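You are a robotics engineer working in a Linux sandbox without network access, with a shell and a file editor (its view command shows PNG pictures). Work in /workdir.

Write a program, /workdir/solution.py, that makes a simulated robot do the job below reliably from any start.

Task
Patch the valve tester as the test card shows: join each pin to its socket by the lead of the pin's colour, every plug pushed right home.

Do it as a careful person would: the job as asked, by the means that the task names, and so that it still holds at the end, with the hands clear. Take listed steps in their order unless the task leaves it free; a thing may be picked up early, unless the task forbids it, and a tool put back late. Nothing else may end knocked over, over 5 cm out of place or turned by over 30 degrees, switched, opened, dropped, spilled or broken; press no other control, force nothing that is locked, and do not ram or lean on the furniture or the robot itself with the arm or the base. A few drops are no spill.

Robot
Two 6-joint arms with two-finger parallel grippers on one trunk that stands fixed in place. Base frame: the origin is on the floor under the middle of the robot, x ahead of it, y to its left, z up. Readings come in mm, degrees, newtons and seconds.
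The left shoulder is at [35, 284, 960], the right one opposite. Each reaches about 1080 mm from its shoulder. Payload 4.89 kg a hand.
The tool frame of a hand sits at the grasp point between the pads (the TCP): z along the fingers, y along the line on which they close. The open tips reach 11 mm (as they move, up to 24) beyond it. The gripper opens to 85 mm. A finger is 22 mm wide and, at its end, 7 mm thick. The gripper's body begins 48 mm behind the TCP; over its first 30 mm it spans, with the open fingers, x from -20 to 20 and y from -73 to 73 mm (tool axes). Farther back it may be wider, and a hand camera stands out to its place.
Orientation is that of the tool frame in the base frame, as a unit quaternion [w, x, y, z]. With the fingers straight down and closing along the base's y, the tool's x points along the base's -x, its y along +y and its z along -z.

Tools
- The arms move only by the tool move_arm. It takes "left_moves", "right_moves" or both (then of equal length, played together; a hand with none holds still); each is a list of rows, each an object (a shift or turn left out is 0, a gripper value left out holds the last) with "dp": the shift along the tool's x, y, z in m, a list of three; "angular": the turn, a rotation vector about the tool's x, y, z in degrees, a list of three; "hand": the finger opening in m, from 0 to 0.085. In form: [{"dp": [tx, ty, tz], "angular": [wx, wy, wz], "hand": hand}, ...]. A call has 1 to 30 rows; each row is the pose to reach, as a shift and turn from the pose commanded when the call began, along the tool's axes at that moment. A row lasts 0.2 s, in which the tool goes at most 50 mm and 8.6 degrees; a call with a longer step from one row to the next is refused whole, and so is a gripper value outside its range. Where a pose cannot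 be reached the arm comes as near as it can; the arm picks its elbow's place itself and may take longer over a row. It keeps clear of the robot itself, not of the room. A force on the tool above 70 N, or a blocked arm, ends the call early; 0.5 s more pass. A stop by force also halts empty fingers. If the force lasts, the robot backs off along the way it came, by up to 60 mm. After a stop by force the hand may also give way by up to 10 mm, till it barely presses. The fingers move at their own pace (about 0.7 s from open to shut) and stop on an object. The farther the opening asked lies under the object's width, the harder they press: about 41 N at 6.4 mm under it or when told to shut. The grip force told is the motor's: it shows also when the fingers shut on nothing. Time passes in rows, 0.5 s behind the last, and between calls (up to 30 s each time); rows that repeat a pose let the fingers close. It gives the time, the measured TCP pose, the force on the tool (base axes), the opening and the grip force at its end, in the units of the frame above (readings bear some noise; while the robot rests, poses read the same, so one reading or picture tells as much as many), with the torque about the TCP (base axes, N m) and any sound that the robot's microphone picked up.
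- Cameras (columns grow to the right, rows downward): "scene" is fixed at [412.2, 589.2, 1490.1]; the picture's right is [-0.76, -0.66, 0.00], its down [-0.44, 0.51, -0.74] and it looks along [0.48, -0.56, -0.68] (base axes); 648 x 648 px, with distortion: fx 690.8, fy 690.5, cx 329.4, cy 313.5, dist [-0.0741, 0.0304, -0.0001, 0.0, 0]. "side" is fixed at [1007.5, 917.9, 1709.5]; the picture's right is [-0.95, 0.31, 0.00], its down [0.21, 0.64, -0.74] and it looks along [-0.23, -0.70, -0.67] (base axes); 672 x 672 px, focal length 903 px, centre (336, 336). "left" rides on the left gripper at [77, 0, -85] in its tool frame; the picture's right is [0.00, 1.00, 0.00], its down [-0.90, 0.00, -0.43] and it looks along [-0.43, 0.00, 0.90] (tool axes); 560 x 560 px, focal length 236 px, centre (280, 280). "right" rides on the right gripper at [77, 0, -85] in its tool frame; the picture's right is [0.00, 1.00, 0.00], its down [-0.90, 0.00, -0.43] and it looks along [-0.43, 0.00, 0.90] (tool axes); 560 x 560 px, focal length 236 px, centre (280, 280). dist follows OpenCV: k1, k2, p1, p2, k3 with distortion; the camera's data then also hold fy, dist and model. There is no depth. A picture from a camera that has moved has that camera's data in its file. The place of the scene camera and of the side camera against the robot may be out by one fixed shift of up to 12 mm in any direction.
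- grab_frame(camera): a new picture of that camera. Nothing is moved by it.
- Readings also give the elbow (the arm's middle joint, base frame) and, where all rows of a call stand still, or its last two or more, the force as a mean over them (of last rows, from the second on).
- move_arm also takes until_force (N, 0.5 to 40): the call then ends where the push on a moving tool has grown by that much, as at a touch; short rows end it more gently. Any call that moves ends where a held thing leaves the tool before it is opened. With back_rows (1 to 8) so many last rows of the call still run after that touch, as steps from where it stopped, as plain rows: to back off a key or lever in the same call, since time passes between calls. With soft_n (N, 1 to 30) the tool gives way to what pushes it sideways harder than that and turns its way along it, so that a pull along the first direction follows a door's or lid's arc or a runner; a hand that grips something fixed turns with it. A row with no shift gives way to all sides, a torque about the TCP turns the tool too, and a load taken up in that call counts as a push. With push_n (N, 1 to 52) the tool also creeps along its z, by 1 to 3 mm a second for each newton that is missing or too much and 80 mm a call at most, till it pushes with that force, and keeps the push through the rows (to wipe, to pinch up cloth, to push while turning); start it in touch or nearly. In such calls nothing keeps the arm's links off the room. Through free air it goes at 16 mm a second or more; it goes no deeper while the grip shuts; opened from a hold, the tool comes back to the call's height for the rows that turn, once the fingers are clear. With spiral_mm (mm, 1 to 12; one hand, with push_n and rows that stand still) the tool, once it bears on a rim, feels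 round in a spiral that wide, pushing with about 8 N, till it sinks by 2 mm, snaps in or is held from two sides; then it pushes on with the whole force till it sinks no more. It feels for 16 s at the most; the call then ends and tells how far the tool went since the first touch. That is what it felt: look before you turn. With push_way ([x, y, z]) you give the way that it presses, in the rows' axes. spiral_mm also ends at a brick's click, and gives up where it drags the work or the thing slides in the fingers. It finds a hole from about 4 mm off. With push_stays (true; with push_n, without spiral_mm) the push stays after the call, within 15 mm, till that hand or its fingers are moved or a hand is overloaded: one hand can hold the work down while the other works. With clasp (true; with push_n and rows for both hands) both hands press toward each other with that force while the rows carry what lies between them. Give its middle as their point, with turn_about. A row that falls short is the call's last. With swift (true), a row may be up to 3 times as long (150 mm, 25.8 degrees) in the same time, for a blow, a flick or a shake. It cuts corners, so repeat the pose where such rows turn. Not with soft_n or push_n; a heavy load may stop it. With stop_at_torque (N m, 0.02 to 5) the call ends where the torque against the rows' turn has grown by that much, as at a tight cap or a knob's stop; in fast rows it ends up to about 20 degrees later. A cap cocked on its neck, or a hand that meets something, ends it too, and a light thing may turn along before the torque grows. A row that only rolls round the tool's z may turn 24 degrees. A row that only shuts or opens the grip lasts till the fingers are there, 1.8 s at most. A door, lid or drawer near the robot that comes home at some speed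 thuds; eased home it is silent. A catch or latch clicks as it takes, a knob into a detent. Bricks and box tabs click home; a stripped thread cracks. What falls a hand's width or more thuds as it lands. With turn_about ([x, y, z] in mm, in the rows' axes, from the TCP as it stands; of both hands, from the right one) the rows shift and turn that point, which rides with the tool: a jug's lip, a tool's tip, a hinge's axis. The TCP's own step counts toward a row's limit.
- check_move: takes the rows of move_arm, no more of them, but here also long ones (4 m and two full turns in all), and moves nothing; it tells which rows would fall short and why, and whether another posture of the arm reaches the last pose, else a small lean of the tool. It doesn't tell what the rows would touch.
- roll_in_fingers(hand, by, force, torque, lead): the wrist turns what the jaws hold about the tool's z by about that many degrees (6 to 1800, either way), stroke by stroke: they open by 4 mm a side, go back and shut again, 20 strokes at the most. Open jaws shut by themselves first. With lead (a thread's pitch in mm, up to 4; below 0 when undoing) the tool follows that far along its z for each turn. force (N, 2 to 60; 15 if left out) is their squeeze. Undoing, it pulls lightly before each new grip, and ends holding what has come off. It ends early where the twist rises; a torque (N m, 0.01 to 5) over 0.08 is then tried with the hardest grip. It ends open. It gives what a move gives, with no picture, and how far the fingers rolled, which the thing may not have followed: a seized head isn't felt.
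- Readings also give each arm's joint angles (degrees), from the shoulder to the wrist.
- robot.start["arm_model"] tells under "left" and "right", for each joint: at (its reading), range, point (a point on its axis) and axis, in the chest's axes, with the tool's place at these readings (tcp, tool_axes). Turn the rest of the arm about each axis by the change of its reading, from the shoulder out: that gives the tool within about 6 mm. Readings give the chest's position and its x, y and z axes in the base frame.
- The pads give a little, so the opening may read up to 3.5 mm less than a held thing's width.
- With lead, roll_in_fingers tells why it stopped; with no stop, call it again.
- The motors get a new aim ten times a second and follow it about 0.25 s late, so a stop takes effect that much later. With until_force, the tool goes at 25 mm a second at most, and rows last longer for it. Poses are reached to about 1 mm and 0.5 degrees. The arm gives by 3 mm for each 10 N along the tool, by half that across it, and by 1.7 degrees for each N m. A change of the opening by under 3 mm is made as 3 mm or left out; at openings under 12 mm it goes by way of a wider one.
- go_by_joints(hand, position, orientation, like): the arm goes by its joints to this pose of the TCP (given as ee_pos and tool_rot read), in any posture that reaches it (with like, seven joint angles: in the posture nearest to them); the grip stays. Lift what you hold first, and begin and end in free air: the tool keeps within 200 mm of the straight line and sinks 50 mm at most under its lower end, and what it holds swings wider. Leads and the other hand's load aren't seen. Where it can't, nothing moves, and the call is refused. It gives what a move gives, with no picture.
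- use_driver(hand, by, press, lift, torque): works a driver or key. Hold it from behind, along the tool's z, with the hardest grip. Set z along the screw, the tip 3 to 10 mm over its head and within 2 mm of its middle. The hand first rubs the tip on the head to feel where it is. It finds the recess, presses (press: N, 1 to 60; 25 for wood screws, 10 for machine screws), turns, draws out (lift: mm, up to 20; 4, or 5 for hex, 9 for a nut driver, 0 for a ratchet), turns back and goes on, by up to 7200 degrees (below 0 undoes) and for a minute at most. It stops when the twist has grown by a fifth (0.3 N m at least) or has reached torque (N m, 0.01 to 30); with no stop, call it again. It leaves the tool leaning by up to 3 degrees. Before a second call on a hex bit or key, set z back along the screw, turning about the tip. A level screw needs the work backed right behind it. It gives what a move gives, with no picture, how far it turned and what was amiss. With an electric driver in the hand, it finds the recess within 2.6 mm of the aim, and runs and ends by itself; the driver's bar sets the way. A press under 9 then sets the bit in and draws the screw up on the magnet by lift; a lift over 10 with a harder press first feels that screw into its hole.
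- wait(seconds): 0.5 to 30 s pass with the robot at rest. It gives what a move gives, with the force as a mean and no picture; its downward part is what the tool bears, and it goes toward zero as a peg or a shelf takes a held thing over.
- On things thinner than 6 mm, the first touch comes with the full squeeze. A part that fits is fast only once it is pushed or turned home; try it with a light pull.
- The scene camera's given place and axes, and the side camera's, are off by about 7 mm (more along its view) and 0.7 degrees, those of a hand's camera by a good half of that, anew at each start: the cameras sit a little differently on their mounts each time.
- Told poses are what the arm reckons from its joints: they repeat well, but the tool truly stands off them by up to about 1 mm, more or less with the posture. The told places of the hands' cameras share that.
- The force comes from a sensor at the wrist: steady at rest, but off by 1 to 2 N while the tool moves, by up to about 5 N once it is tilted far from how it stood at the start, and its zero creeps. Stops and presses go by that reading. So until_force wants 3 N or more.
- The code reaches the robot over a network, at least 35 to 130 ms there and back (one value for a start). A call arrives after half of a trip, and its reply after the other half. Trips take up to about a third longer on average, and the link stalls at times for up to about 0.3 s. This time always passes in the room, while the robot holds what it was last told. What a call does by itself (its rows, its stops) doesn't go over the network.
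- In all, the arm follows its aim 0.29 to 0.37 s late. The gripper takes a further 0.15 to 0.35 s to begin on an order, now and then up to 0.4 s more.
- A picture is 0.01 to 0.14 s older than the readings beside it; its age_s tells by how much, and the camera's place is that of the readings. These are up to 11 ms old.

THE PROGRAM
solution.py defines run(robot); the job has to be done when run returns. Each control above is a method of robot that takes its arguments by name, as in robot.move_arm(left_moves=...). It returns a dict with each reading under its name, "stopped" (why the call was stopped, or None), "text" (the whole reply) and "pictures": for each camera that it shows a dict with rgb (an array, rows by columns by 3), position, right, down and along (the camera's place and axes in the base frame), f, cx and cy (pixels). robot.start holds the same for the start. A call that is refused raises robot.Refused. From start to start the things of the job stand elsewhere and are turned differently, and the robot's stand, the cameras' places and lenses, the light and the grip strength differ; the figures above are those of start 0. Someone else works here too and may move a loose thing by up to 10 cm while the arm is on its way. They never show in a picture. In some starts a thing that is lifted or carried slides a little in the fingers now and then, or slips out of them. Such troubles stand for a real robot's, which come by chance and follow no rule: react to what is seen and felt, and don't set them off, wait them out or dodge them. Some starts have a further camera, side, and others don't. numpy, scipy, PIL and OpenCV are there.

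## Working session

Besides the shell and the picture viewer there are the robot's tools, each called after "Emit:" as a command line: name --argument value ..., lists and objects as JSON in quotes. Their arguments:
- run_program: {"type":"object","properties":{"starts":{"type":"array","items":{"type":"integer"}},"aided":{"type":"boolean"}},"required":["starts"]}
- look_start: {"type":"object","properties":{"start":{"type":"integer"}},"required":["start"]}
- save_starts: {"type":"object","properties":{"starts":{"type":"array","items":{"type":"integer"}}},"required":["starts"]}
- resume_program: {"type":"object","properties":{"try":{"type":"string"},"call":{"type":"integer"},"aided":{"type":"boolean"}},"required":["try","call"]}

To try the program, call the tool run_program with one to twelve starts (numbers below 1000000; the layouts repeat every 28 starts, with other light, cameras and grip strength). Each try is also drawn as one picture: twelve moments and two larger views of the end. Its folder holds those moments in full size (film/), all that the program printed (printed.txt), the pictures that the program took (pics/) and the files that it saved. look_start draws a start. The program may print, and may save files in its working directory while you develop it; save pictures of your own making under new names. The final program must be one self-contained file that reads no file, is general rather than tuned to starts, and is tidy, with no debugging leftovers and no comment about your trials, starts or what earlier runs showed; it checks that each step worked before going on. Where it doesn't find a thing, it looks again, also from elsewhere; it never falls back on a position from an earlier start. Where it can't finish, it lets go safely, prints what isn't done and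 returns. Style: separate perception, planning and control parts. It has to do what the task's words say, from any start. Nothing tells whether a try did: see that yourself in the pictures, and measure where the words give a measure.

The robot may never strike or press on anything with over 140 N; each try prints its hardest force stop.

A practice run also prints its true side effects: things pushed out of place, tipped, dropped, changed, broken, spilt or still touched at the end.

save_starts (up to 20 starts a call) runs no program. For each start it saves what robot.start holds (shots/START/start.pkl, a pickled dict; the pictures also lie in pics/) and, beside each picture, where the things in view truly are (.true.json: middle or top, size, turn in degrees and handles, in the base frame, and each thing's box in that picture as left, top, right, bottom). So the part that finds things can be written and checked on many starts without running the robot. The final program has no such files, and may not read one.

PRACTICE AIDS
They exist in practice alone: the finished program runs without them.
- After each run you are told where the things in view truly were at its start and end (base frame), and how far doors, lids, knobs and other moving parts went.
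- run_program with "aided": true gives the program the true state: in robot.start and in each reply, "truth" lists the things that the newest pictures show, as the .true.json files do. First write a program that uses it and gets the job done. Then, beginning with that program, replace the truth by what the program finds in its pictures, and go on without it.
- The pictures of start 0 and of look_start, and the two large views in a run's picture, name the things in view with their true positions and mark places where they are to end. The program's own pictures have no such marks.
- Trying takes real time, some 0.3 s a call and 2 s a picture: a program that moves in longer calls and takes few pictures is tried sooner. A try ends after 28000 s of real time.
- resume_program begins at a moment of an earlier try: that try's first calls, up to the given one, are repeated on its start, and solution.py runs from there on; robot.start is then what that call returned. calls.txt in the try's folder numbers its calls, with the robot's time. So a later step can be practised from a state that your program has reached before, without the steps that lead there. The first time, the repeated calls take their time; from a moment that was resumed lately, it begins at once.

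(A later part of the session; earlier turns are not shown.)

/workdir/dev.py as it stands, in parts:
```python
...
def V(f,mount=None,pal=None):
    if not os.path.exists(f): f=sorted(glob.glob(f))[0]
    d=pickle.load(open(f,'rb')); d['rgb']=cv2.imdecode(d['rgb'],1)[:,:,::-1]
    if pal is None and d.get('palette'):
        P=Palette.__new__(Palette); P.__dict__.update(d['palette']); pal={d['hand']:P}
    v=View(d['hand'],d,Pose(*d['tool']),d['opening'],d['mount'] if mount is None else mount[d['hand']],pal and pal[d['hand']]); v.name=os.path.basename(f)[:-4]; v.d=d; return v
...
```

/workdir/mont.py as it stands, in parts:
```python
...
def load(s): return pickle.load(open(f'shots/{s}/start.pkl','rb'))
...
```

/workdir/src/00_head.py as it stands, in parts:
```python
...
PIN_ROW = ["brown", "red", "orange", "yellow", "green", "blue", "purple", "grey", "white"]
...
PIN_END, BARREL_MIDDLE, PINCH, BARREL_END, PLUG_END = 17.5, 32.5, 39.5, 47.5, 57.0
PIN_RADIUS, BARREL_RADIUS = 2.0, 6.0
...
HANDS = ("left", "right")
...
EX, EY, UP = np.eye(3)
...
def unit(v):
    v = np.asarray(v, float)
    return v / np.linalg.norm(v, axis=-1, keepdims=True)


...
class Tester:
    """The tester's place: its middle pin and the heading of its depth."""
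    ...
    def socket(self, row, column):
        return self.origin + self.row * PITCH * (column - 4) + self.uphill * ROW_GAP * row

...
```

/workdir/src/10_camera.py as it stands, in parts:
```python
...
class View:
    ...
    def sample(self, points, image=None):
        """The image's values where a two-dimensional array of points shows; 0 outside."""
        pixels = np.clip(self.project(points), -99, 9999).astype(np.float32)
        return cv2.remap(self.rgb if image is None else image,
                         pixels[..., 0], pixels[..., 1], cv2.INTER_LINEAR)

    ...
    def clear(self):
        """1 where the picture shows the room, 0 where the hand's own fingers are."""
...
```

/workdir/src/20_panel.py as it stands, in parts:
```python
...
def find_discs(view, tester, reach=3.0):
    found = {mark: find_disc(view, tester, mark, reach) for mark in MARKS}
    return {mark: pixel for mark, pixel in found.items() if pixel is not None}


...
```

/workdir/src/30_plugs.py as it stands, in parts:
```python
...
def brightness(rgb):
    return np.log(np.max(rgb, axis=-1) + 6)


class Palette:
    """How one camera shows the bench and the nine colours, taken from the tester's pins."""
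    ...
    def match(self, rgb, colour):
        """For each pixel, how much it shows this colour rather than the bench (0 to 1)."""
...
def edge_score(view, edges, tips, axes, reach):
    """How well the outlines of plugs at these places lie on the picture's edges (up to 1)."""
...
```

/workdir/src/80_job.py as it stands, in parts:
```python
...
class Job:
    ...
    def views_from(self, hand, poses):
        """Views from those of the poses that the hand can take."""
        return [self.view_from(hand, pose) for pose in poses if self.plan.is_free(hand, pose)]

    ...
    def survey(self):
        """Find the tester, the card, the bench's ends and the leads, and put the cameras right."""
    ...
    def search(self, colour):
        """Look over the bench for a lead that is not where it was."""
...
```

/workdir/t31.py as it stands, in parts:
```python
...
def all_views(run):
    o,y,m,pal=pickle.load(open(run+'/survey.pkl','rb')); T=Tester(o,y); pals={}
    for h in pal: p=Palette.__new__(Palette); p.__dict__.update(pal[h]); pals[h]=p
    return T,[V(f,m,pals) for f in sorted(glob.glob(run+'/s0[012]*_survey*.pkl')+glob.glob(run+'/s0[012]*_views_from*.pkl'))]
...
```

```bash
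cd /workdir && python - <<'E'
import re,glob,numpy as np
rows=[]
for f in sorted(glob.glob('runs/01[345]_*/log.txt')):
    c=None;h=None
    for l in open(f):
        if l.startswith('====='): c=l.split()[1]
        m=re.match(r'hanging Plug\(mid \[([^\]]*)\] ax \[[^\]]*\]\) (\S+)',l)
        if m: h=(np.array(m.group(1).split(),float),float(m.group(2)))
        m=re.match(r'refit Plug\(mid \[([^\]]*)\] ax \[[^\]]*\]\) (\S+)',l)
        if m: rows.append((f[5:-8],c,h[1],float(m.group(2)),np.linalg.norm(np.array(m.group(1).split(),float)-h[0])))
r=np.array([x[2:] for x in rows]); print(len(r)); print(np.percentile(r[:,1]/r[:,0],[0,1,5,50,95]),np.percentile(r[:,2],[50,95,99,100]))
for x in rows:
    if x[3]/x[2]<0.88 or x[4]>2.5 or x[2]<0.58: print(x[0],x[1],np.round(x[2:],2))
E
grep -h SETBACK runs/01[345]_*/log.txt | sed 's/SETBACK [a-z]* //' | cut -c1-70| sort | uniq -c
```

```text
259
[0.59259259 0.67444249 0.79477226 0.98684211 1.04489621] [0.4        1.39812327 2.36274072 2.80713377]
013_start19 grey [0.8  0.59 1.17]
013_start2 purple [0.83 0.71 1.34]
013_start2 grey [0.75 0.63 0.42]
013_start2 grey [0.56 0.52 2.67]
013_start2 brown [0.84 0.73 0.93]
013_start2 brown [0.74 0.59 1.45]
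013_start25 grey [0.85 0.63 1.01]
013_start25 red [0.84 0.65 0.58]
013_start25 orange [0.73 0.66 2.72]
013_start25 orange [0.72 0.53 0.75]
013_start4 yellow [0.78 0.66 1.69]
013_start4 brown [0.61 0.5  0.73]
013_start4 brown [0.67 0.45 0.63]
013_start4 brown [0.69 0.55 1.29]
013_start4 brown [0.64 0.45 0.51]
013_start4 brown [0.61 0.44 1.62]
013_start4 brown [0.69 0.53 0.37]
013_start4 brown [0.68 0.46 0.95]
013_start4 brown [0.66 0.44 1.12]
013_start6 grey [0.57 0.6  0.3 ]
013_start6 grey [0.82 0.66 0.35]
013_start6 brown [0.76 0.53 1.04]
013_start6 brown [0.81 0.48 1.12]
013_start6 orange [0.72 0.62 1.3 ]
013_start6 orange [0.75 0.68 2.81]
013_start6 orange [0.72 0.61 0.37]
013_start6 orange [0.74 0.65 1.06]
013_start8 purple [0.83 0.7  0.82]
013_start8 grey [0.74 0.6  0.24]
013_start8 brown [0.67 0.58 1.  ]
015_start11 grey [0.56 0.54 0.44]
015_start19 grey [0.58 0.43 0.3 ]
015_start19 grey [0.55 0.55 0.76]
015_start4 grey [0.53 0.56 0.22]
015_start5 grey [0.55 0.58 0.1 ]
015_start6 grey [0.54 0.55 0.28]
015_start6 grey [0.55 0.59 0.37]
015_start8 grey [0.57 0.56 0.62]
     15 a move ended early (it fell short)
      1 a move ended early (stopped in row 10 (right hand): the held thing lef
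      1 a move ended early (stopped in row 11 (left hand): the held thing left
      1 a move ended early (stopped in row 11 (right hand): the force on the t
      1 a move ended early (stopped in row 17 (right hand): the held thing lef
     11 no plug hangs from the hand
      9 the fingers missed the plug
     12 the hanging plug does not keep still
      4 the hanging plug was not caught well
      9 the lead is not where it was
     24 the pin does not find its hole
     10 the plug does not come out
      8 the plug does not go home
     17 the plug has shifted in the fingers
```

```bash
cd /workdir && cat e8.py; cat show.py; grep -n "\[62[0-9]\]\|\[63[0-9]\]\|\[64[0-5]\]\|SHED" runs/015_start2/log.txt | tail -32 | cut -c1-210; echo; grep -n "\[38[6-9]\]\|\[39[0-9]\]\|\[40[0-9]\]\|\[41[0-2]\]" runs/015_start19/log.txt | cut -c1-210
```

```text
def run(robot):
    job=Job(robot); A=job.arms; TAG[0]='_blue'
    T=job.plan.tester=Tester([743.7,-113.3,782.2],2.67); A.mounts={'left':np.array([-0.2,1.9,-4.,0.5,-0.5,-0.1]),'right':np.zeros(6)}
    h='left'; job.grips[h]=Plug(np.array([22.6,-0.2,44.2]),turn(EY,35.58)@UP)
    A.look(h)
    A.grip(h,15); note(A.force(h),A.reading['left_moment']); A.wait(2); A.look(h)
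    A.grip(h,SHUT); note(A.force(h),A.reading['left_moment']); A.look(h)
    for f in (24,40):
        d=job.sink(h,T,PIN_END+25,f); note('PUSH',f,d,A.heard('snap'))
        if A.heard('snap'): break
    A.look(h)
    A.grip(h,23); p=A.pose(h)
    A.move({h:backed(p,60)},pace=5,until_force=6); A.look(h)
    A.move({h:p},pace=5,until_force=6); A.grip(h,SHUT)
    for f in (8,12,16,20,26):
        A.feel(h,T.normal*30,f); note('PULL',f,(A.pose(h).p-p.p)@T.normal,A.heard('pop'))
        if not A.reading['stopped']: break
    A.look(h)
from dev import *
out,cols,size=sys.argv[1],int(sys.argv[2]),int(sys.argv[3]); ims=[]
for f in [f for f in sys.argv[4:] if '_touch' not in f]:
    im=bgr(V(f).rgb) if f.endswith('pkl') else cv2.imread(f)
    im=cv2.resize(im,(size,size),interpolation=cv2.INTER_CUBIC if size>im.shape[0] else cv2.INTER_AREA)
    cv2.putText(im,f.split('start')[-1][:-4],(4,14),0,0.45,(255,255,255),1); ims.append(im)
tile(ims,cols,out)
810:   [620] sink t=1417.3 real=3203 n=6 {'until_force': 9} L [ 797.6 -262.8  827. ] e=8.5/0.0 F=[-0.8 -0.5 -0.4] o=12.3 STOP stopped in row 5 (left hand): the force on the tool changed by as much as was asked;
812:   [621] find_hole t=1418.6 real=3209 n=3  L [ 799.8 -266.9  830.6] e=1.2/0.1 F=[-1.1 -0.3 -0.4] o=12.3  
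813:   [622] sink t=1420.5 real=3218 n=8 {'until_force': 7} L [ 800.4 -266.1  828.2] e=8.9/0.2 F=[-1.1 -0.7  0.7] o=12.3 STOP stopped in row 6 (left hand): the force on the tool changed by as much as was asked;
815:   [623] find_hole t=1421.8 real=3224 n=3  L [ 795.9 -262.3  828.7] e=0.9/0.1 F=[-0.8 -0.6  0.3] o=12.3  
816:   [624] sink t=1424.0 real=3233 n=7 {'until_force': 7} L [ 798.7 -261.6  821.8] e=3.2/0.2 F=[-3.4  0.5  3.2] o=12.3  
818:   [625] sink t=1427.9 real=3251 n=22 {'until_force': 24} L [ 802.4 -261.8  811.7] e=23.0/1.0 F=[-0.8 -2.3  2.7] o=12.1 STOP stopped in row 17 (left hand): the force on the tool changed by as much as was as
820:   [626] snap s161_left_plug_in_white
821:   [627] draw_back t=1429.4 real=3257 n=1  L [ 800.6 -263.   812.2] e=2.2/0.6 F=[-4.  -5.8  3.2] o=22.0  
822:   [628] draw_back t=1432.3 real=3268 n=6 {'until_force': 7.0} L [ 770.8 -241.1  839.3] e=94.3/1.2 F=[-1.  -1.5  3.2] o=22.4 STOP stopped in row 3 (left hand): the force on the tool changed by as much as wa
823:SHED
824:   [629] snap s162_left_draw_back_white
825:   [630] snap s163_scene_draw_back_white.jpg
827:   [631] draw_back t=1434.2 real=3277 n=10 {'until_force': 7.0} L [ 777.3 -244.5  835.7] e=91.7/17.7 F=[2.4 3.1 2.4] o=22.9 STOP stopped in row 5 (left hand): the force on the tool changed by as much as was
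828:SHED
829:   [632] snap s164_left_draw_back_white
830:   [633] snap s165_scene_draw_back_white.jpg
832:   [634] draw_back t=1435.8 real=3284 n=8 {'until_force': 7.0} L [ 780.5 -243.2  835.7] e=95.1/14.6 F=[2.2 4.5 2.1] o=23.1 STOP stopped in row 4 (left hand): the force on the tool changed by as much as was 
833:SHED
834:   [635] snap s166_left_draw_back_white
835:   [636] snap s167_scene_draw_back_white.jpg
837:   [637] draw_back t=1438.1 real=3293 n=9 {'until_force': 7.0} L [ 773.  -245.6  835.7] e=85.0/4.8 F=[-2.6  0.   3.6] o=22.9 STOP stopped in row 7 (left hand): the force on the tool changed by as much as wa
838:SHED
839:   [638] snap s168_left_draw_back_white
840:   [639] snap s169_scene_draw_back_white.jpg
842:   [640] draw_back t=1444.1 real=3306 n=11 {'until_force': 7.0} L [ 718.8 -250.4  900.2] e=4.7/0.7 F=[ 0.1  1.2 -0.7] o=22.9  
843:   [641] rest t=1448.4 real=3309 n=18  L [ 537.5  368.4 1023.2] e=4.4/0.5 F=[-0.2  0.8 -0.1] o=22.9  
844:   [642] run t=1452.4 real=3311 n=16  L [ 756.1 -129.   972.6] e=1.7/0.2 F=[-0.2  1.2 -0.2] o=22.9  
845:   [643] snap s170_left_run_end
846:   [644] run t=1454.9 real=3313 n=8  L [715.9 -63.3 933.7] e=0.6/0.3 F=[-0.4 -0.6  0.5] o=22.9  
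847:   [645] snap s171_left_run_end

503:   [386] sink t=827.8 real=2052 n=22 {'until_force': 24} R [871.7  23.3 837.2] e=30.2/0.5 F=[-0.9 -0.2  5.7] o=12.0 STOP stopped in row 15 (right hand): the force on the tool changed by as much as was asked
505:   [387] regrip t=829.9 real=2064 n=1  R [870.6  23.7 839. ] e=2.1/0.4 F=[1.8 1.1 0.2] o=15.1  
506:   [388] regrip t=831.2 real=2073 n=1  R [870.7  22.9 838.8] e=0.8/0.5 F=[2.1 1.8 1.8] o=12.0  
508:   [389] sink t=834.8 real=2093 n=19 {'until_force': 32} R [873.9  23.1 829.4] e=20.2/1.0 F=[0.4 0.5 2.3] o=12.0 STOP stopped in row 15 (right hand): the force on the tool changed by as much as was asked; t
510:   [390] snap s106_right_plug_in_red
511:   [391] draw_back t=837.0 real=2107 n=1  R [872.5  25.7 830.5] e=3.2/0.7 F=[-1.7  4.1  1.5] o=22.3  
512:   [392] draw_back t=838.1 real=2112 n=6 {'until_force': 7.0} R [869.8  25.3 832.4] e=136.9/0.6 F=[ 1.3  1.9 -0.5] o=22.8 STOP stopped in row 2 (right hand): the force on the tool changed by as much as was 
514:   [393] snap s107_right_draw_back_red
515:   [394] snap s108_scene_draw_back_red.jpg
517:   [395] draw_back t=839.9 real=2125 n=10 {'until_force': 7.0} R [875.9  23.6 828.4] e=94.8/19.8 F=[ 2.8  3.4 -0.2] o=22.8 STOP stopped in row 5 (right hand): the force on the tool changed by as much as was
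519:   [396] snap s109_right_draw_back_red
520:   [397] snap s110_scene_draw_back_red.jpg
522:   [398] draw_back t=841.3 real=2136 n=8 {'until_force': 7.0} R [878.9  22.1 827.8] e=97.0/16.3 F=[ 4.6 -0.2  2. ] o=23.2 STOP stopped in row 3 (right hand): the force on the tool changed by as much as was 
524:   [399] snap s111_right_draw_back_red
525:   [400] snap s112_scene_draw_back_red.jpg
527:   [401] draw_back t=842.6 real=2148 n=8 {'until_force': 7.0} R [879.8  21.9 828.2] e=96.4/17.7 F=[ 1.8 -0.2  1.1] o=23.2 STOP stopped in row 3 (right hand): the force on the tool changed by as much as was 
528:   [402] rest t=845.4 real=2174 n=16  R [ 642.  -232.9  958.7] e=181.5/18.7 F=[ 1.2 -0.9 -1.2] o=23.2 STOP stopped in row 11 (left hand): the held thing left the tool; the commanded pose is now the measured
530:   [403] snap s113_left_patch_red
531:   [404] snap s114_right_patch_red
532:   [405] snap s115_scene_patch_red.jpg
534:   [407] rest t=850.3 real=2196 n=11  L [ 539.8  369.4 1020.9] e=1.1/0.2 F=[2.4 0.3 0. ] o=0.0  
535:   [408] pull_out t=853.7 real=2203 n=10  R [806.2 -43.1 923.2] e=0.5/0.1 F=[ 2.2 -0.2 -0.2] o=23.2  
536:   [409] pull_out t=857.9 real=2209 n=4 {'until_force': 7.0} R [866.   -3.9 867.8] e=0.9/0.1 F=[ 2.6 -0.3 -0.6] o=23.2  
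537:   [410] pull_out t=859.6 real=2215 n=2 {'until_force': 7.0} R [842.3  -1.  861. ] e=1.1/0.2 F=[ 2.8 -0.3 -0.7] o=23.2  
538:   [411] snap s116_right_pull_out_red
539:   [412] pull_out t=862.4 real=2227 n=3 {'until_force': 7.0} R [875.4  22.  828.6] e=1.1/0.4 F=[ 1.8 -0.7 -0.3] o=23.2  
```

```bash
cd /workdir && python show.py v/a.png 3 500 runs/015_start2/s161* runs/015_start2/s162* runs/015_start2/s168* runs/015_start19/s106* runs/015_start19/s107* runs/015_start19/s111*
```

```text
(no output)
```

View /workdir/v/a.png

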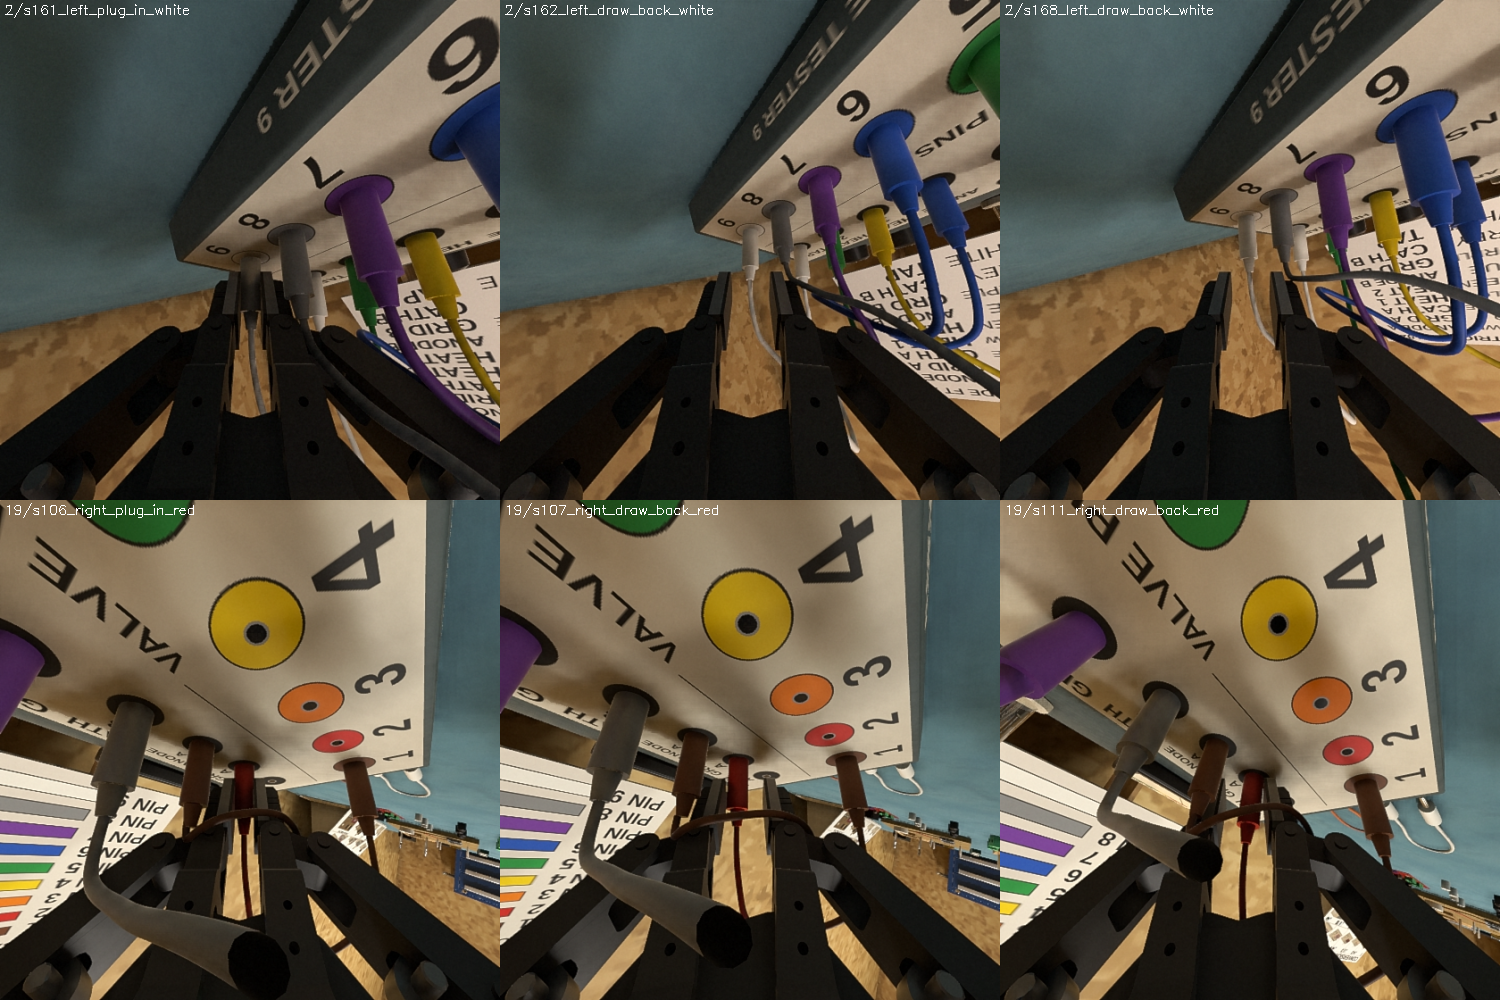

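```bash
cd /workdir && cat > t40.py <<'E'
from dev import *
TG=dict(zip(PIN_ROW,[2,1,0,6,7,5,4,3,8]))
def standing(view,colour,T,mark):
    foot=T.socket(*mark); side=unit(np.cross(T.normal,foot-view.position))
    hs=np.linspace(4,27,8)[:,None,None]
    inside=foot+T.normal*hs+side*np.array([[-3.5],[0],[3.5]])
    rgb=view.sample(inside); cl=view.sample(inside,view.clear())
    tip=(foot-T.normal*PIN_END)[None]; ax=-T.normal[None]
    pts=[]
    for s in (-1,1): pts+=[(l,s*BARREL_RADIUS,0,0,0,s,1.) for l in np.linspace(22,46,7)]
    pts=np.array(pts); pts[:,6]/=pts[:,6].sum()
    e=max(edge_score(view,pts.T,tip+side*d,ax,1.2*np.linalg.norm(foot-view.position)/view.f)[0] for d in (-1,-.5,0,.5,1))
    m=view.sample(inside,view.match(colour)).mean()
    return m,e,cl.min()
for run in sorted(glob.glob('runs/015_*')):
    fs=sorted(glob.glob(run+'/*_run_end.pkl'))
    if not fs: continue
    o,y,m,pal=pickle.load(open(run+'/survey.pkl','rb')); T=Tester(o,y)
    vs=[V(f) for f in fs]
    P={h:Palette.__new__(Palette) for h in HANDS}
    for h in HANDS: P[h].__dict__.update(pal[h])
    es=[V(f,m,P) for f in sorted(glob.glob(run+'/s0[01]*survey.pkl')+glob.glob(run+'/s0[01]*views_from.pkl'))]
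    es=[v for v in es if len(find_discs(v,T))>12]
    for name,views in (('full',vs),('empty',es)):
        print(run[-7:],name,len(views),' '.join('%s%d:%2.0f/%2.0f'%(c[:2],r,*(100*np.array(max((standing(v,c,T,(r,(i,TG[c])[r]))[:2] for v in views),key=lambda x:x[0]*x[1])))) for i,c in enumerate(PIN_ROW) for r in (0,1)))
E
python t40.py; python show.py v/a.png 2 700 runs/015_start5/*_run_end.pkl
```

```text
start11 full 4 br0:92/86 br1:99/82 re0:100/73 re1:99/81 or0:95/80 or1:100/80 ye0:100/77 ye1:100/78 gr0:100/70 gr1:84/68 bl0:100/75 bl1:97/79 pu0:100/70 pu1:67/67 gr0:98/63 gr1:99/71 wh0:100/62 wh1:100/64
start11 empty 10 br0:87/38 br1:67/59 re0:93/51 re1:24/60 or0:96/48 or1:30/35 ye0:89/55 ye1:28/42 gr0:81/40 gr1: 0/67 bl0:83/51 bl1: 0/61 pu0:91/48 pu1: 2/44 gr0:100/31 gr1:79/63 wh0:94/28 wh1:94/34
_start2 full 4 br0:98/86 br1:74/69 re0:97/84 re1:97/86 or0:100/80 or1:99/77 ye0:100/75 ye1:100/78 gr0:91/76 gr1:65/80 bl0:99/72 bl1:90/81 pu0:99/71 pu1:100/81 gr0:100/66 gr1:100/77 wh0:93/64 wh1:100/57
_start2 empty 10 br0:90/44 br1:81/67 re0:92/46 re1:31/66 or0:96/57 or1:22/68 ye0:94/66 ye1:26/36 gr0:67/48 gr1: 0/39 bl0:83/37 bl1: 0/53 pu0:77/26 pu1: 1/40 gr0:97/28 gr1:91/49 wh0:96/25 wh1:91/38
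_start4 full 4 br0:95/85 br1:97/81 re0:96/82 re1:100/82 or0:99/78 or1:99/81 ye0:100/77 ye1:100/77 gr0:100/70 gr1:72/68 bl0:100/73 bl1:99/80 pu0:100/68 pu1:61/76 gr0:98/66 gr1:100/68 wh0:96/58 wh1:96/65
_start4 empty 11 br0:76/31 br1:58/50 re0:75/42 re1:26/45 or0:87/50 or1:48/28 ye0:86/52 ye1:18/70 gr0:70/41 gr1: 0/66 bl0:88/35 bl1: 0/70 pu0:88/37 pu1: 1/42 gr0:100/33 gr1:99/63 wh0:100/31 wh1:64/54
_start5 full 4 br0:100/81 br1:96/84 re0:100/78 re1:100/81 or0:100/75 or1:100/81 ye0:100/72 ye1:100/79 gr0:98/73 gr1:83/74 bl0:100/74 bl1:99/80 pu0:100/72 pu1:64/70 gr0:100/64 gr1:100/75 wh0:97/68 wh1:100/65
_start5 empty 10 br0:86/25 br1:61/65 re0:76/51 re1:20/65 or0:88/59 or1:28/66 ye0:90/66 ye1:21/40 gr0:88/39 gr1: 0/38 bl0:86/40 bl1: 0/39 pu0:92/35 pu1: 0/31 gr0:97/32 gr1:99/54 wh0:97/35 wh1:75/43
_start6 full 4 br0:99/85 br1:100/85 re0:99/80 re1:100/83 or0:100/77 or1:100/80 ye0:100/73 ye1:100/78 gr0:100/70 gr1:50/82 bl0:100/74 bl1:100/82 pu0:100/71 pu1:80/73 gr0:99/63 gr1:100/69 wh0:96/57 wh1:100/65
_start6 empty 11 br0:92/48 br1:62/66 re0:90/45 re1:23/58 or0:90/47 or1:45/27 ye0:86/52 ye1:19/55 gr0:74/41 gr1: 0/55 bl0:81/50 bl1: 0/60 pu0:86/52 pu1: 0/44 gr0:97/35 gr1:88/47 wh0:99/32 wh1:88/33
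_start8 full 4 br0:92/85 br1:96/76 re0:93/81 re1:99/82 or0:100/77 or1:99/82 ye0:99/75 ye1:100/75 gr0:100/70 gr1:60/66 bl0:100/73 bl1:88/80 pu0:100/72 pu1:99/76 gr0:96/66 gr1:98/72 wh0:99/57 wh1:82/62
_start8 empty 11 br0:94/32 br1:55/66 re0:89/35 re1:22/68 or0:87/45 or1:48/35 ye0:88/55 ye1:22/44 gr0:86/49 gr1: 0/38 bl0:69/46 bl1: 0/57 pu0:90/28 pu1: 0/72 gr0:100/27 gr1:83/73 wh0:100/27 wh1:76/40
```

View /workdir/v/a.png

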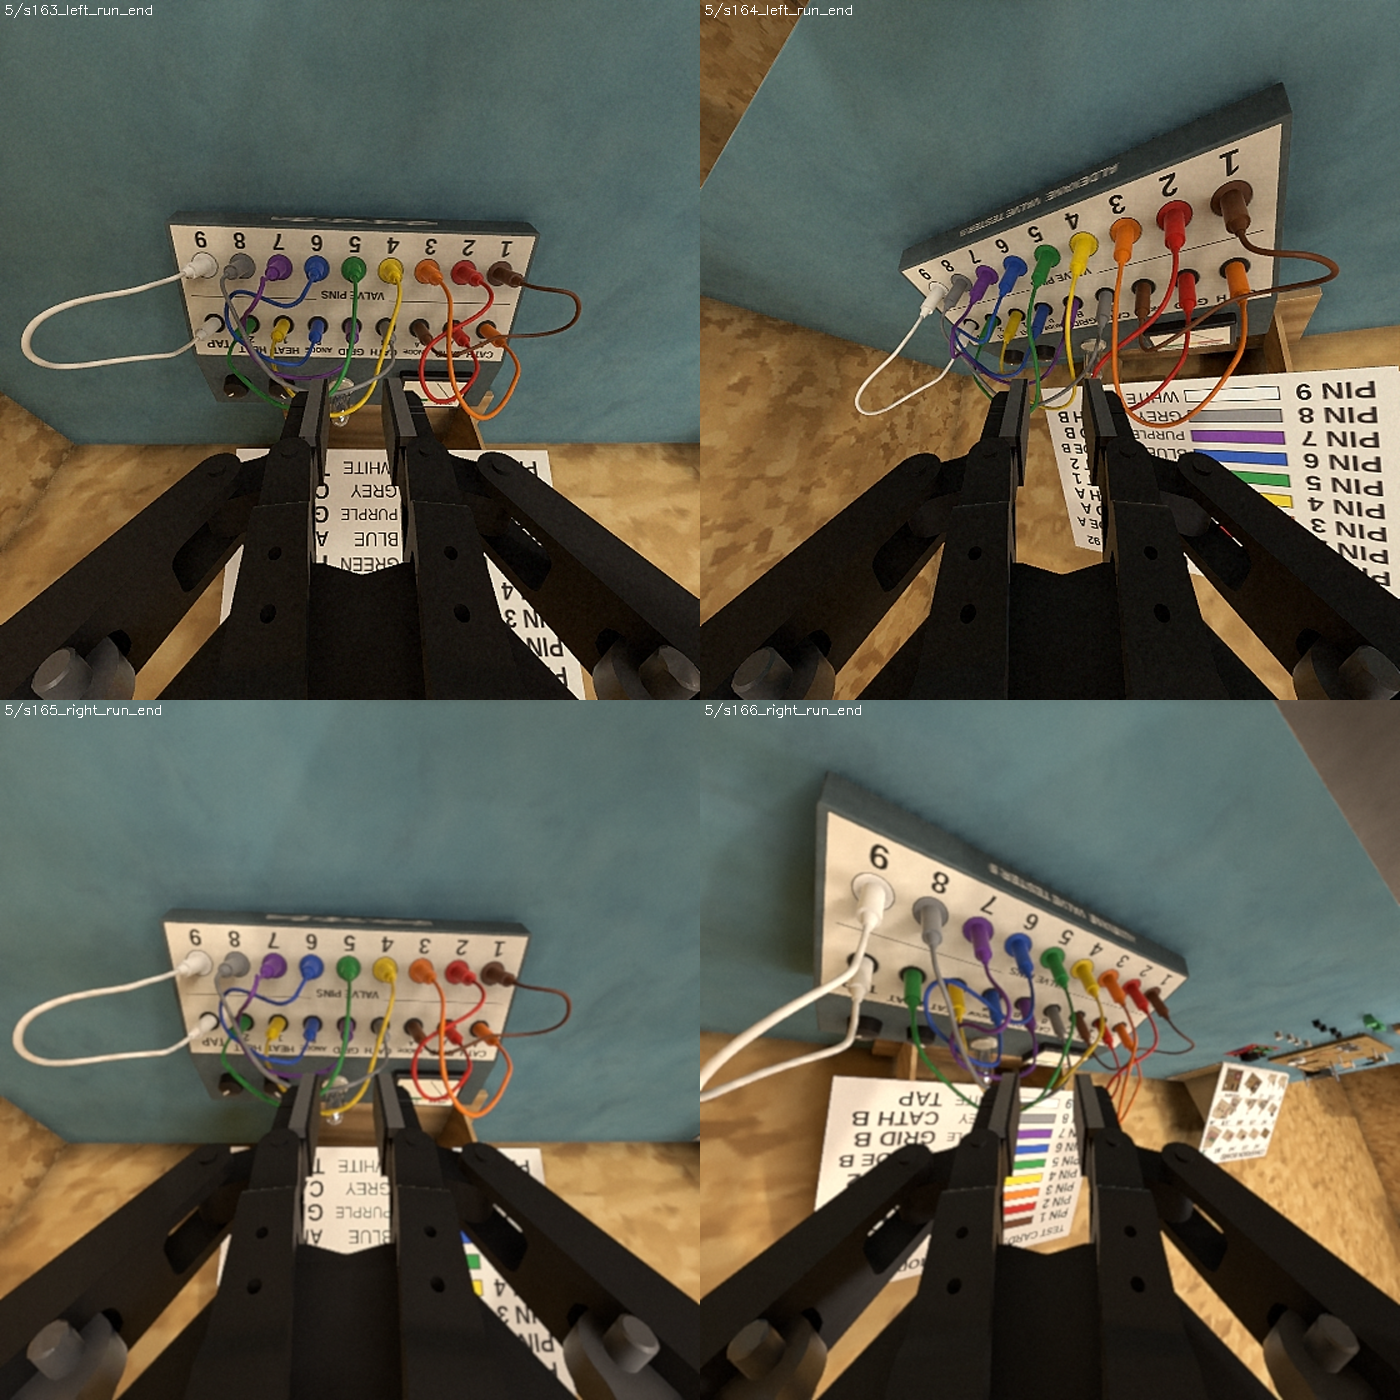

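```bash
cd /workdir && cat > t40.py <<'E'
from dev import *
TG=dict(zip(PIN_ROW,[2,1,0,6,7,5,4,3,8]))
def cover(view,colour,T,mark):
    a=np.linspace(0,2*np.pi,12,endpoint=False)[:,None]; ring=np.cos(a)*T.row+np.sin(a)*T.uphill
    c=T.socket(*mark); pin=T.socket(0,PIN_ROW.index(colour))
    if view.sample(c+ring[None]*8,view.clear()).min()<.99: return 9
    light=cv2.blur(view.rgb.max(axis=2),(1,1))
    hole=view.sample(np.vstack([c+ring*1.2,c+ring*0.5])[None],light).min()
    ref=np.median(view.sample(pin+ring[None]*8,light))
    return hole/ref
for run in sorted(glob.glob('runs/015_*')):
    fs=sorted(glob.glob(run+'/*_run_end.pkl'))
    if not fs: continue
    o,y,m,pal=pickle.load(open(run+'/survey.pkl','rb')); T=Tester(o,y)
    vs=[V(f) for f in fs]
    P={h:Palette.__new__(Palette) for h in HANDS}
    for h in HANDS: P[h].__dict__.update(pal[h])
    es=[V(f,m,P) for f in sorted(glob.glob(run+'/s0[01]*survey.pkl')+glob.glob(run+'/s0[01]*views_from.pkl'))]
    es=[v for v in es if len(find_discs(v,T))>12]
    far=sorted(es,key=lambda v:-np.linalg.norm(v.position-T.origin))[:3]
    for name,views in (('full ',vs),('empty',far)):
        print(run[-7:],name,' '.join('%s%d:%3.0f'%(c[:2],r,100*min(cover(v,c,T,(r,(i,TG[c])[r])) for v in views)) for i,c in enumerate(PIN_ROW) for r in (0,1)),[int(np.linalg.norm(v.position-T.origin)) for v in views])
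E
python t40.py
```

```text
start11 full  br0: 51 br1: 44 re0: 70 re1: 81 or0: 68 or1: 49 ye0: 68 ye1: 82 gr0: 63 gr1: 78 bl0: 65 bl1: 70 pu0: 86 pu1: 65 gr0: 90 gr1: 68 wh0: 96 wh1: 50 [279, 266, 286, 272]
start11 empty br0: 68 br1: 30 re0: 41 re1: 18 or0: 28 or1: 18 ye0: 15 ye1: 12 gr0: 17 gr1: 26 bl0: 16 bl1: 17 pu0: 25 pu1: 22 gr0: 26 gr1: 27 wh0: 13 wh1: 17 [315, 209, 201]
_start2 full  br0: 48 br1: 53 re0: 68 re1: 65 or0: 70 or1: 64 ye0: 70 ye1: 76 gr0: 72 gr1: 72 bl0: 64 bl1: 71 pu0: 77 pu1: 79 gr0: 85 gr1: 60 wh0: 96 wh1: 64 [278, 266, 292, 278]
_start2 empty br0: 34 br1: 23 re0: 17 re1: 15 or0: 16 or1: 16 ye0: 10 ye1: 12 gr0: 12 gr1: 21 bl0: 14 bl1: 17 pu0: 23 pu1: 14 gr0: 23 gr1: 23 wh0: 13 wh1: 15 [321, 209, 204]
_start4 full  br0: 47 br1: 64 re0: 68 re1: 67 or0: 75 or1: 45 ye0: 71 ye1: 79 gr0: 63 gr1: 76 bl0: 71 bl1: 76 pu0: 80 pu1: 74 gr0: 81 gr1: 61 wh0: 92 wh1: 85 [278, 267, 281, 267]
_start4 empty br0: 93 br1: 40 re0: 59 re1: 40 or0: 39 or1: 35 ye0: 19 ye1:  8 gr0: 21 gr1: 20 bl0: 19 bl1:  9 pu0: 22 pu1: 19 gr0: 24 gr1: 25 wh0: 11 wh1: 13 [313, 197, 197]
_start5 full  br0: 50 br1: 54 re0: 69 re1: 55 or0: 73 or1: 70 ye0: 72 ye1: 61 gr0: 70 gr1: 79 bl0: 74 bl1: 62 pu0: 78 pu1: 55 gr0: 84 gr1: 50 wh0: 92 wh1: 70 [282, 267, 283, 270]
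_start5 empty br0: 22 br1: 21 re0: 18 re1: 10 or0: 14 or1: 11 ye0: 10 ye1: 13 gr0: 13 gr1: 25 bl0: 15 bl1: 17 pu0: 25 pu1: 21 gr0: 20 gr1: 27 wh0:  7 wh1: 10 [329, 202, 196]
_start6 full  br0: 53 br1: 54 re0: 73 re1: 78 or0: 75 or1: 53 ye0: 73 ye1: 77 gr0: 62 gr1: 64 bl0: 70 bl1: 78 pu0: 76 pu1: 63 gr0: 88 gr1: 65 wh0: 88 wh1: 76 [292, 276, 285, 271]
_start6 empty br0: 64 br1: 23 re0: 41 re1: 18 or0: 18 or1: 35 ye0: 11 ye1: 10 gr0: 14 gr1: 22 bl0: 15 bl1:  2 pu0: 19 pu1: 11 gr0: 23 gr1: 12 wh0: 10 wh1: 13 [319, 195, 188]
_start8 full  br0: 52 br1: 60 re0: 60 re1: 62 or0: 70 or1: 58 ye0: 74 ye1: 62 gr0: 68 gr1: 60 bl0: 67 bl1: 58 pu0: 86 pu1: 75 gr0: 88 gr1: 62 wh0: 94 wh1: 51 [285, 273, 281, 268]
_start8 empty br0: 46 br1: 24 re0: 24 re1: 20 or0: 18 or1: 40 ye0: 11 ye1: 11 gr0: 17 gr1: 20 bl0: 15 bl1: 12 pu0: 24 pu1: 17 gr0: 21 gr1: 17 wh0: 11 wh1: 14 [306, 192, 187]
```

```bash
cd /workdir && cat > t41.py <<'E'
from dev import *
for run in sorted(glob.glob('runs/01[345]_*')):
    if not os.path.exists(run+'/survey.pkl'): continue
    o,y,m,pal=pickle.load(open(run+'/survey.pkl','rb')); T=tester=Tester(o,y)
    P={h:Palette.__new__(Palette) for h in HANDS}
    for h in HANDS: P[h].__dict__.update(pal[h])
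    es=[V(f,m,P) for f in sorted(glob.glob(run+'/s0[01]*survey.pkl')+glob.glob(run+'/s0[01]*views_from.pkl'))]
    es=[v for v in es if len(find_discs(v,T))>12 and np.linalg.norm(v.position-T.origin)<260]
    angles = np.linspace(0, 2 * np.pi, 24, endpoint=False)[:, None]
    ring = 7.5 * (np.cos(angles) * tester.row + np.sin(angles) * tester.uphill)
    pins = np.array([tester.socket(0, column) for column in range(9)])
    strip = pins * [1, 1, 0] + UP * tester.bench - tester.back * 65
    line=[l for l in open(run+'/log.txt') if l.startswith('leads')][0]; out=''
    pred={}
    for h in HANDS:
        views=[v for v in es if v.hand==h]
        discs = np.median([np.median(view.sample(pins[:, None] + ring), 1) for view in views], 0)
        bench = np.median([np.median(view.sample(strip[None])[0], 0) for view in views], 0)
        pred[h]=dict(zip(PIN_ROW,brightness(discs)-brightness(bench)))
    for c in ('brown','orange','grey','white'):
        k=re.search(c+r': \[\[\S+, \[[^\]]*\], (\S+)\], \[\S+, \[[^\]]*\], (\S+)\]\]',line)
        out+=' %s %s (%.2f %.2f)'%(c[:2],k and k.groups(),pred['left'][c],pred['right'][c])
    print(run[5:],out.replace("'",''))
E
python t41.py
```

```text
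013_start10  br (0.05, 0.20) (0.20 0.16) or (0.53, 0.83) (0.82 0.77) gr (0.33, 0.35) (0.12 0.11) wh (0.86, 0.93) (0.74 0.63)
013_start19  br (0.01, 0.11) (0.33 0.07) or (0.65, 0.68) (0.86 0.67) gr (0.14, 0.23) (0.05 -0.09) wh (0.74, 0.82) (0.54 0.40)
013_start2  br (-0.01, 0.14) (0.46 0.13) or (0.59, 0.77) (1.00 0.73) gr (0.26, 0.27) (0.28 0.06) wh (0.88, 0.95) (0.85 0.51)
013_start25  br (0.05, 0.14) (0.26 0.13) or (0.62, 0.68) (0.87 0.74) gr (0.22, 0.30) (0.11 0.02) wh (0.72, 0.78) (0.64 0.63)
013_start4  br (-0.05, 0.10) (0.30 0.18) or (0.81, 0.85) (0.81 0.75) gr (0.19, 0.20) (0.03 0.04) wh (0.80, 0.85) (0.61 0.54)
013_start5  br (-0.02, 0.14) (0.14 0.08) or (0.77, 0.96) (0.84 0.76) gr (0.31, 0.41) (0.28 0.25) wh (0.82, 0.93) (0.88 0.82)
013_start6  br (-0.17, -0.01) (0.13 0.03) or (0.70, 0.72) (0.70 0.63) gr (0.24, 0.25) (0.05 -0.07) wh (0.74, 0.74) (0.56 0.45)
013_start8  br (-0.01, 0.14) (0.27 0.10) or (0.67, 0.73) (0.80 0.74) gr (0.25, 0.27) (0.19 0.10) wh (0.84, 0.93) (0.74 0.61)
015_start11  br (0.03, 0.15) (0.23 0.21) or (0.71, 0.71) (0.81 0.78) gr (0.37, 0.39) (0.22 0.08) wh (0.80, 0.85) (0.74 0.60)
015_start12  br (-0.07, 0.14) (0.29 0.19) or (0.71, 0.73) (0.81 0.83) gr (0.27, 0.31) (0.08 0.07) wh (0.71, 0.73) (0.61 0.59)
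015_start19  br (-0.00, 0.13) (0.32 0.12) or (0.66, 0.66) (0.86 0.71) gr (0.20, 0.28) (0.04 -0.11) wh (0.74, 0.80) (0.54 0.41)
015_start2  br (-0.04, 0.14) (0.44 0.10) or (0.61, 0.75) (0.99 0.70) gr (0.25, 0.28) (0.26 0.08) wh (0.87, 0.95) (0.83 0.53)
015_start4  br (-0.06, 0.10) (0.33 0.15) or (0.83, 0.90) (0.80 0.71) gr (0.19, 0.20) (0.04 -0.02) wh (0.79, 0.87) (0.64 0.49)
015_start5  br (-0.02, 0.13) (0.15 0.10) or (0.79, 1.01) (0.84 0.72) gr (0.31, 0.44) (0.28 0.28) wh (0.78, 0.89) (0.89 0.80)
015_start6  br (-0.17, 0.01) (0.15 0.04) or (0.68, 0.68) (0.67 0.65) gr (0.25, 0.26) (0.06 -0.08) wh (0.74, 0.75) (0.57 0.47)
015_start8  br (-0.01, 0.15) (0.27 0.09) or (0.66, 0.70) (0.80 0.70) gr (0.23, 0.30) (0.18 0.01) wh (0.82, 0.95) (0.74 0.60)
```

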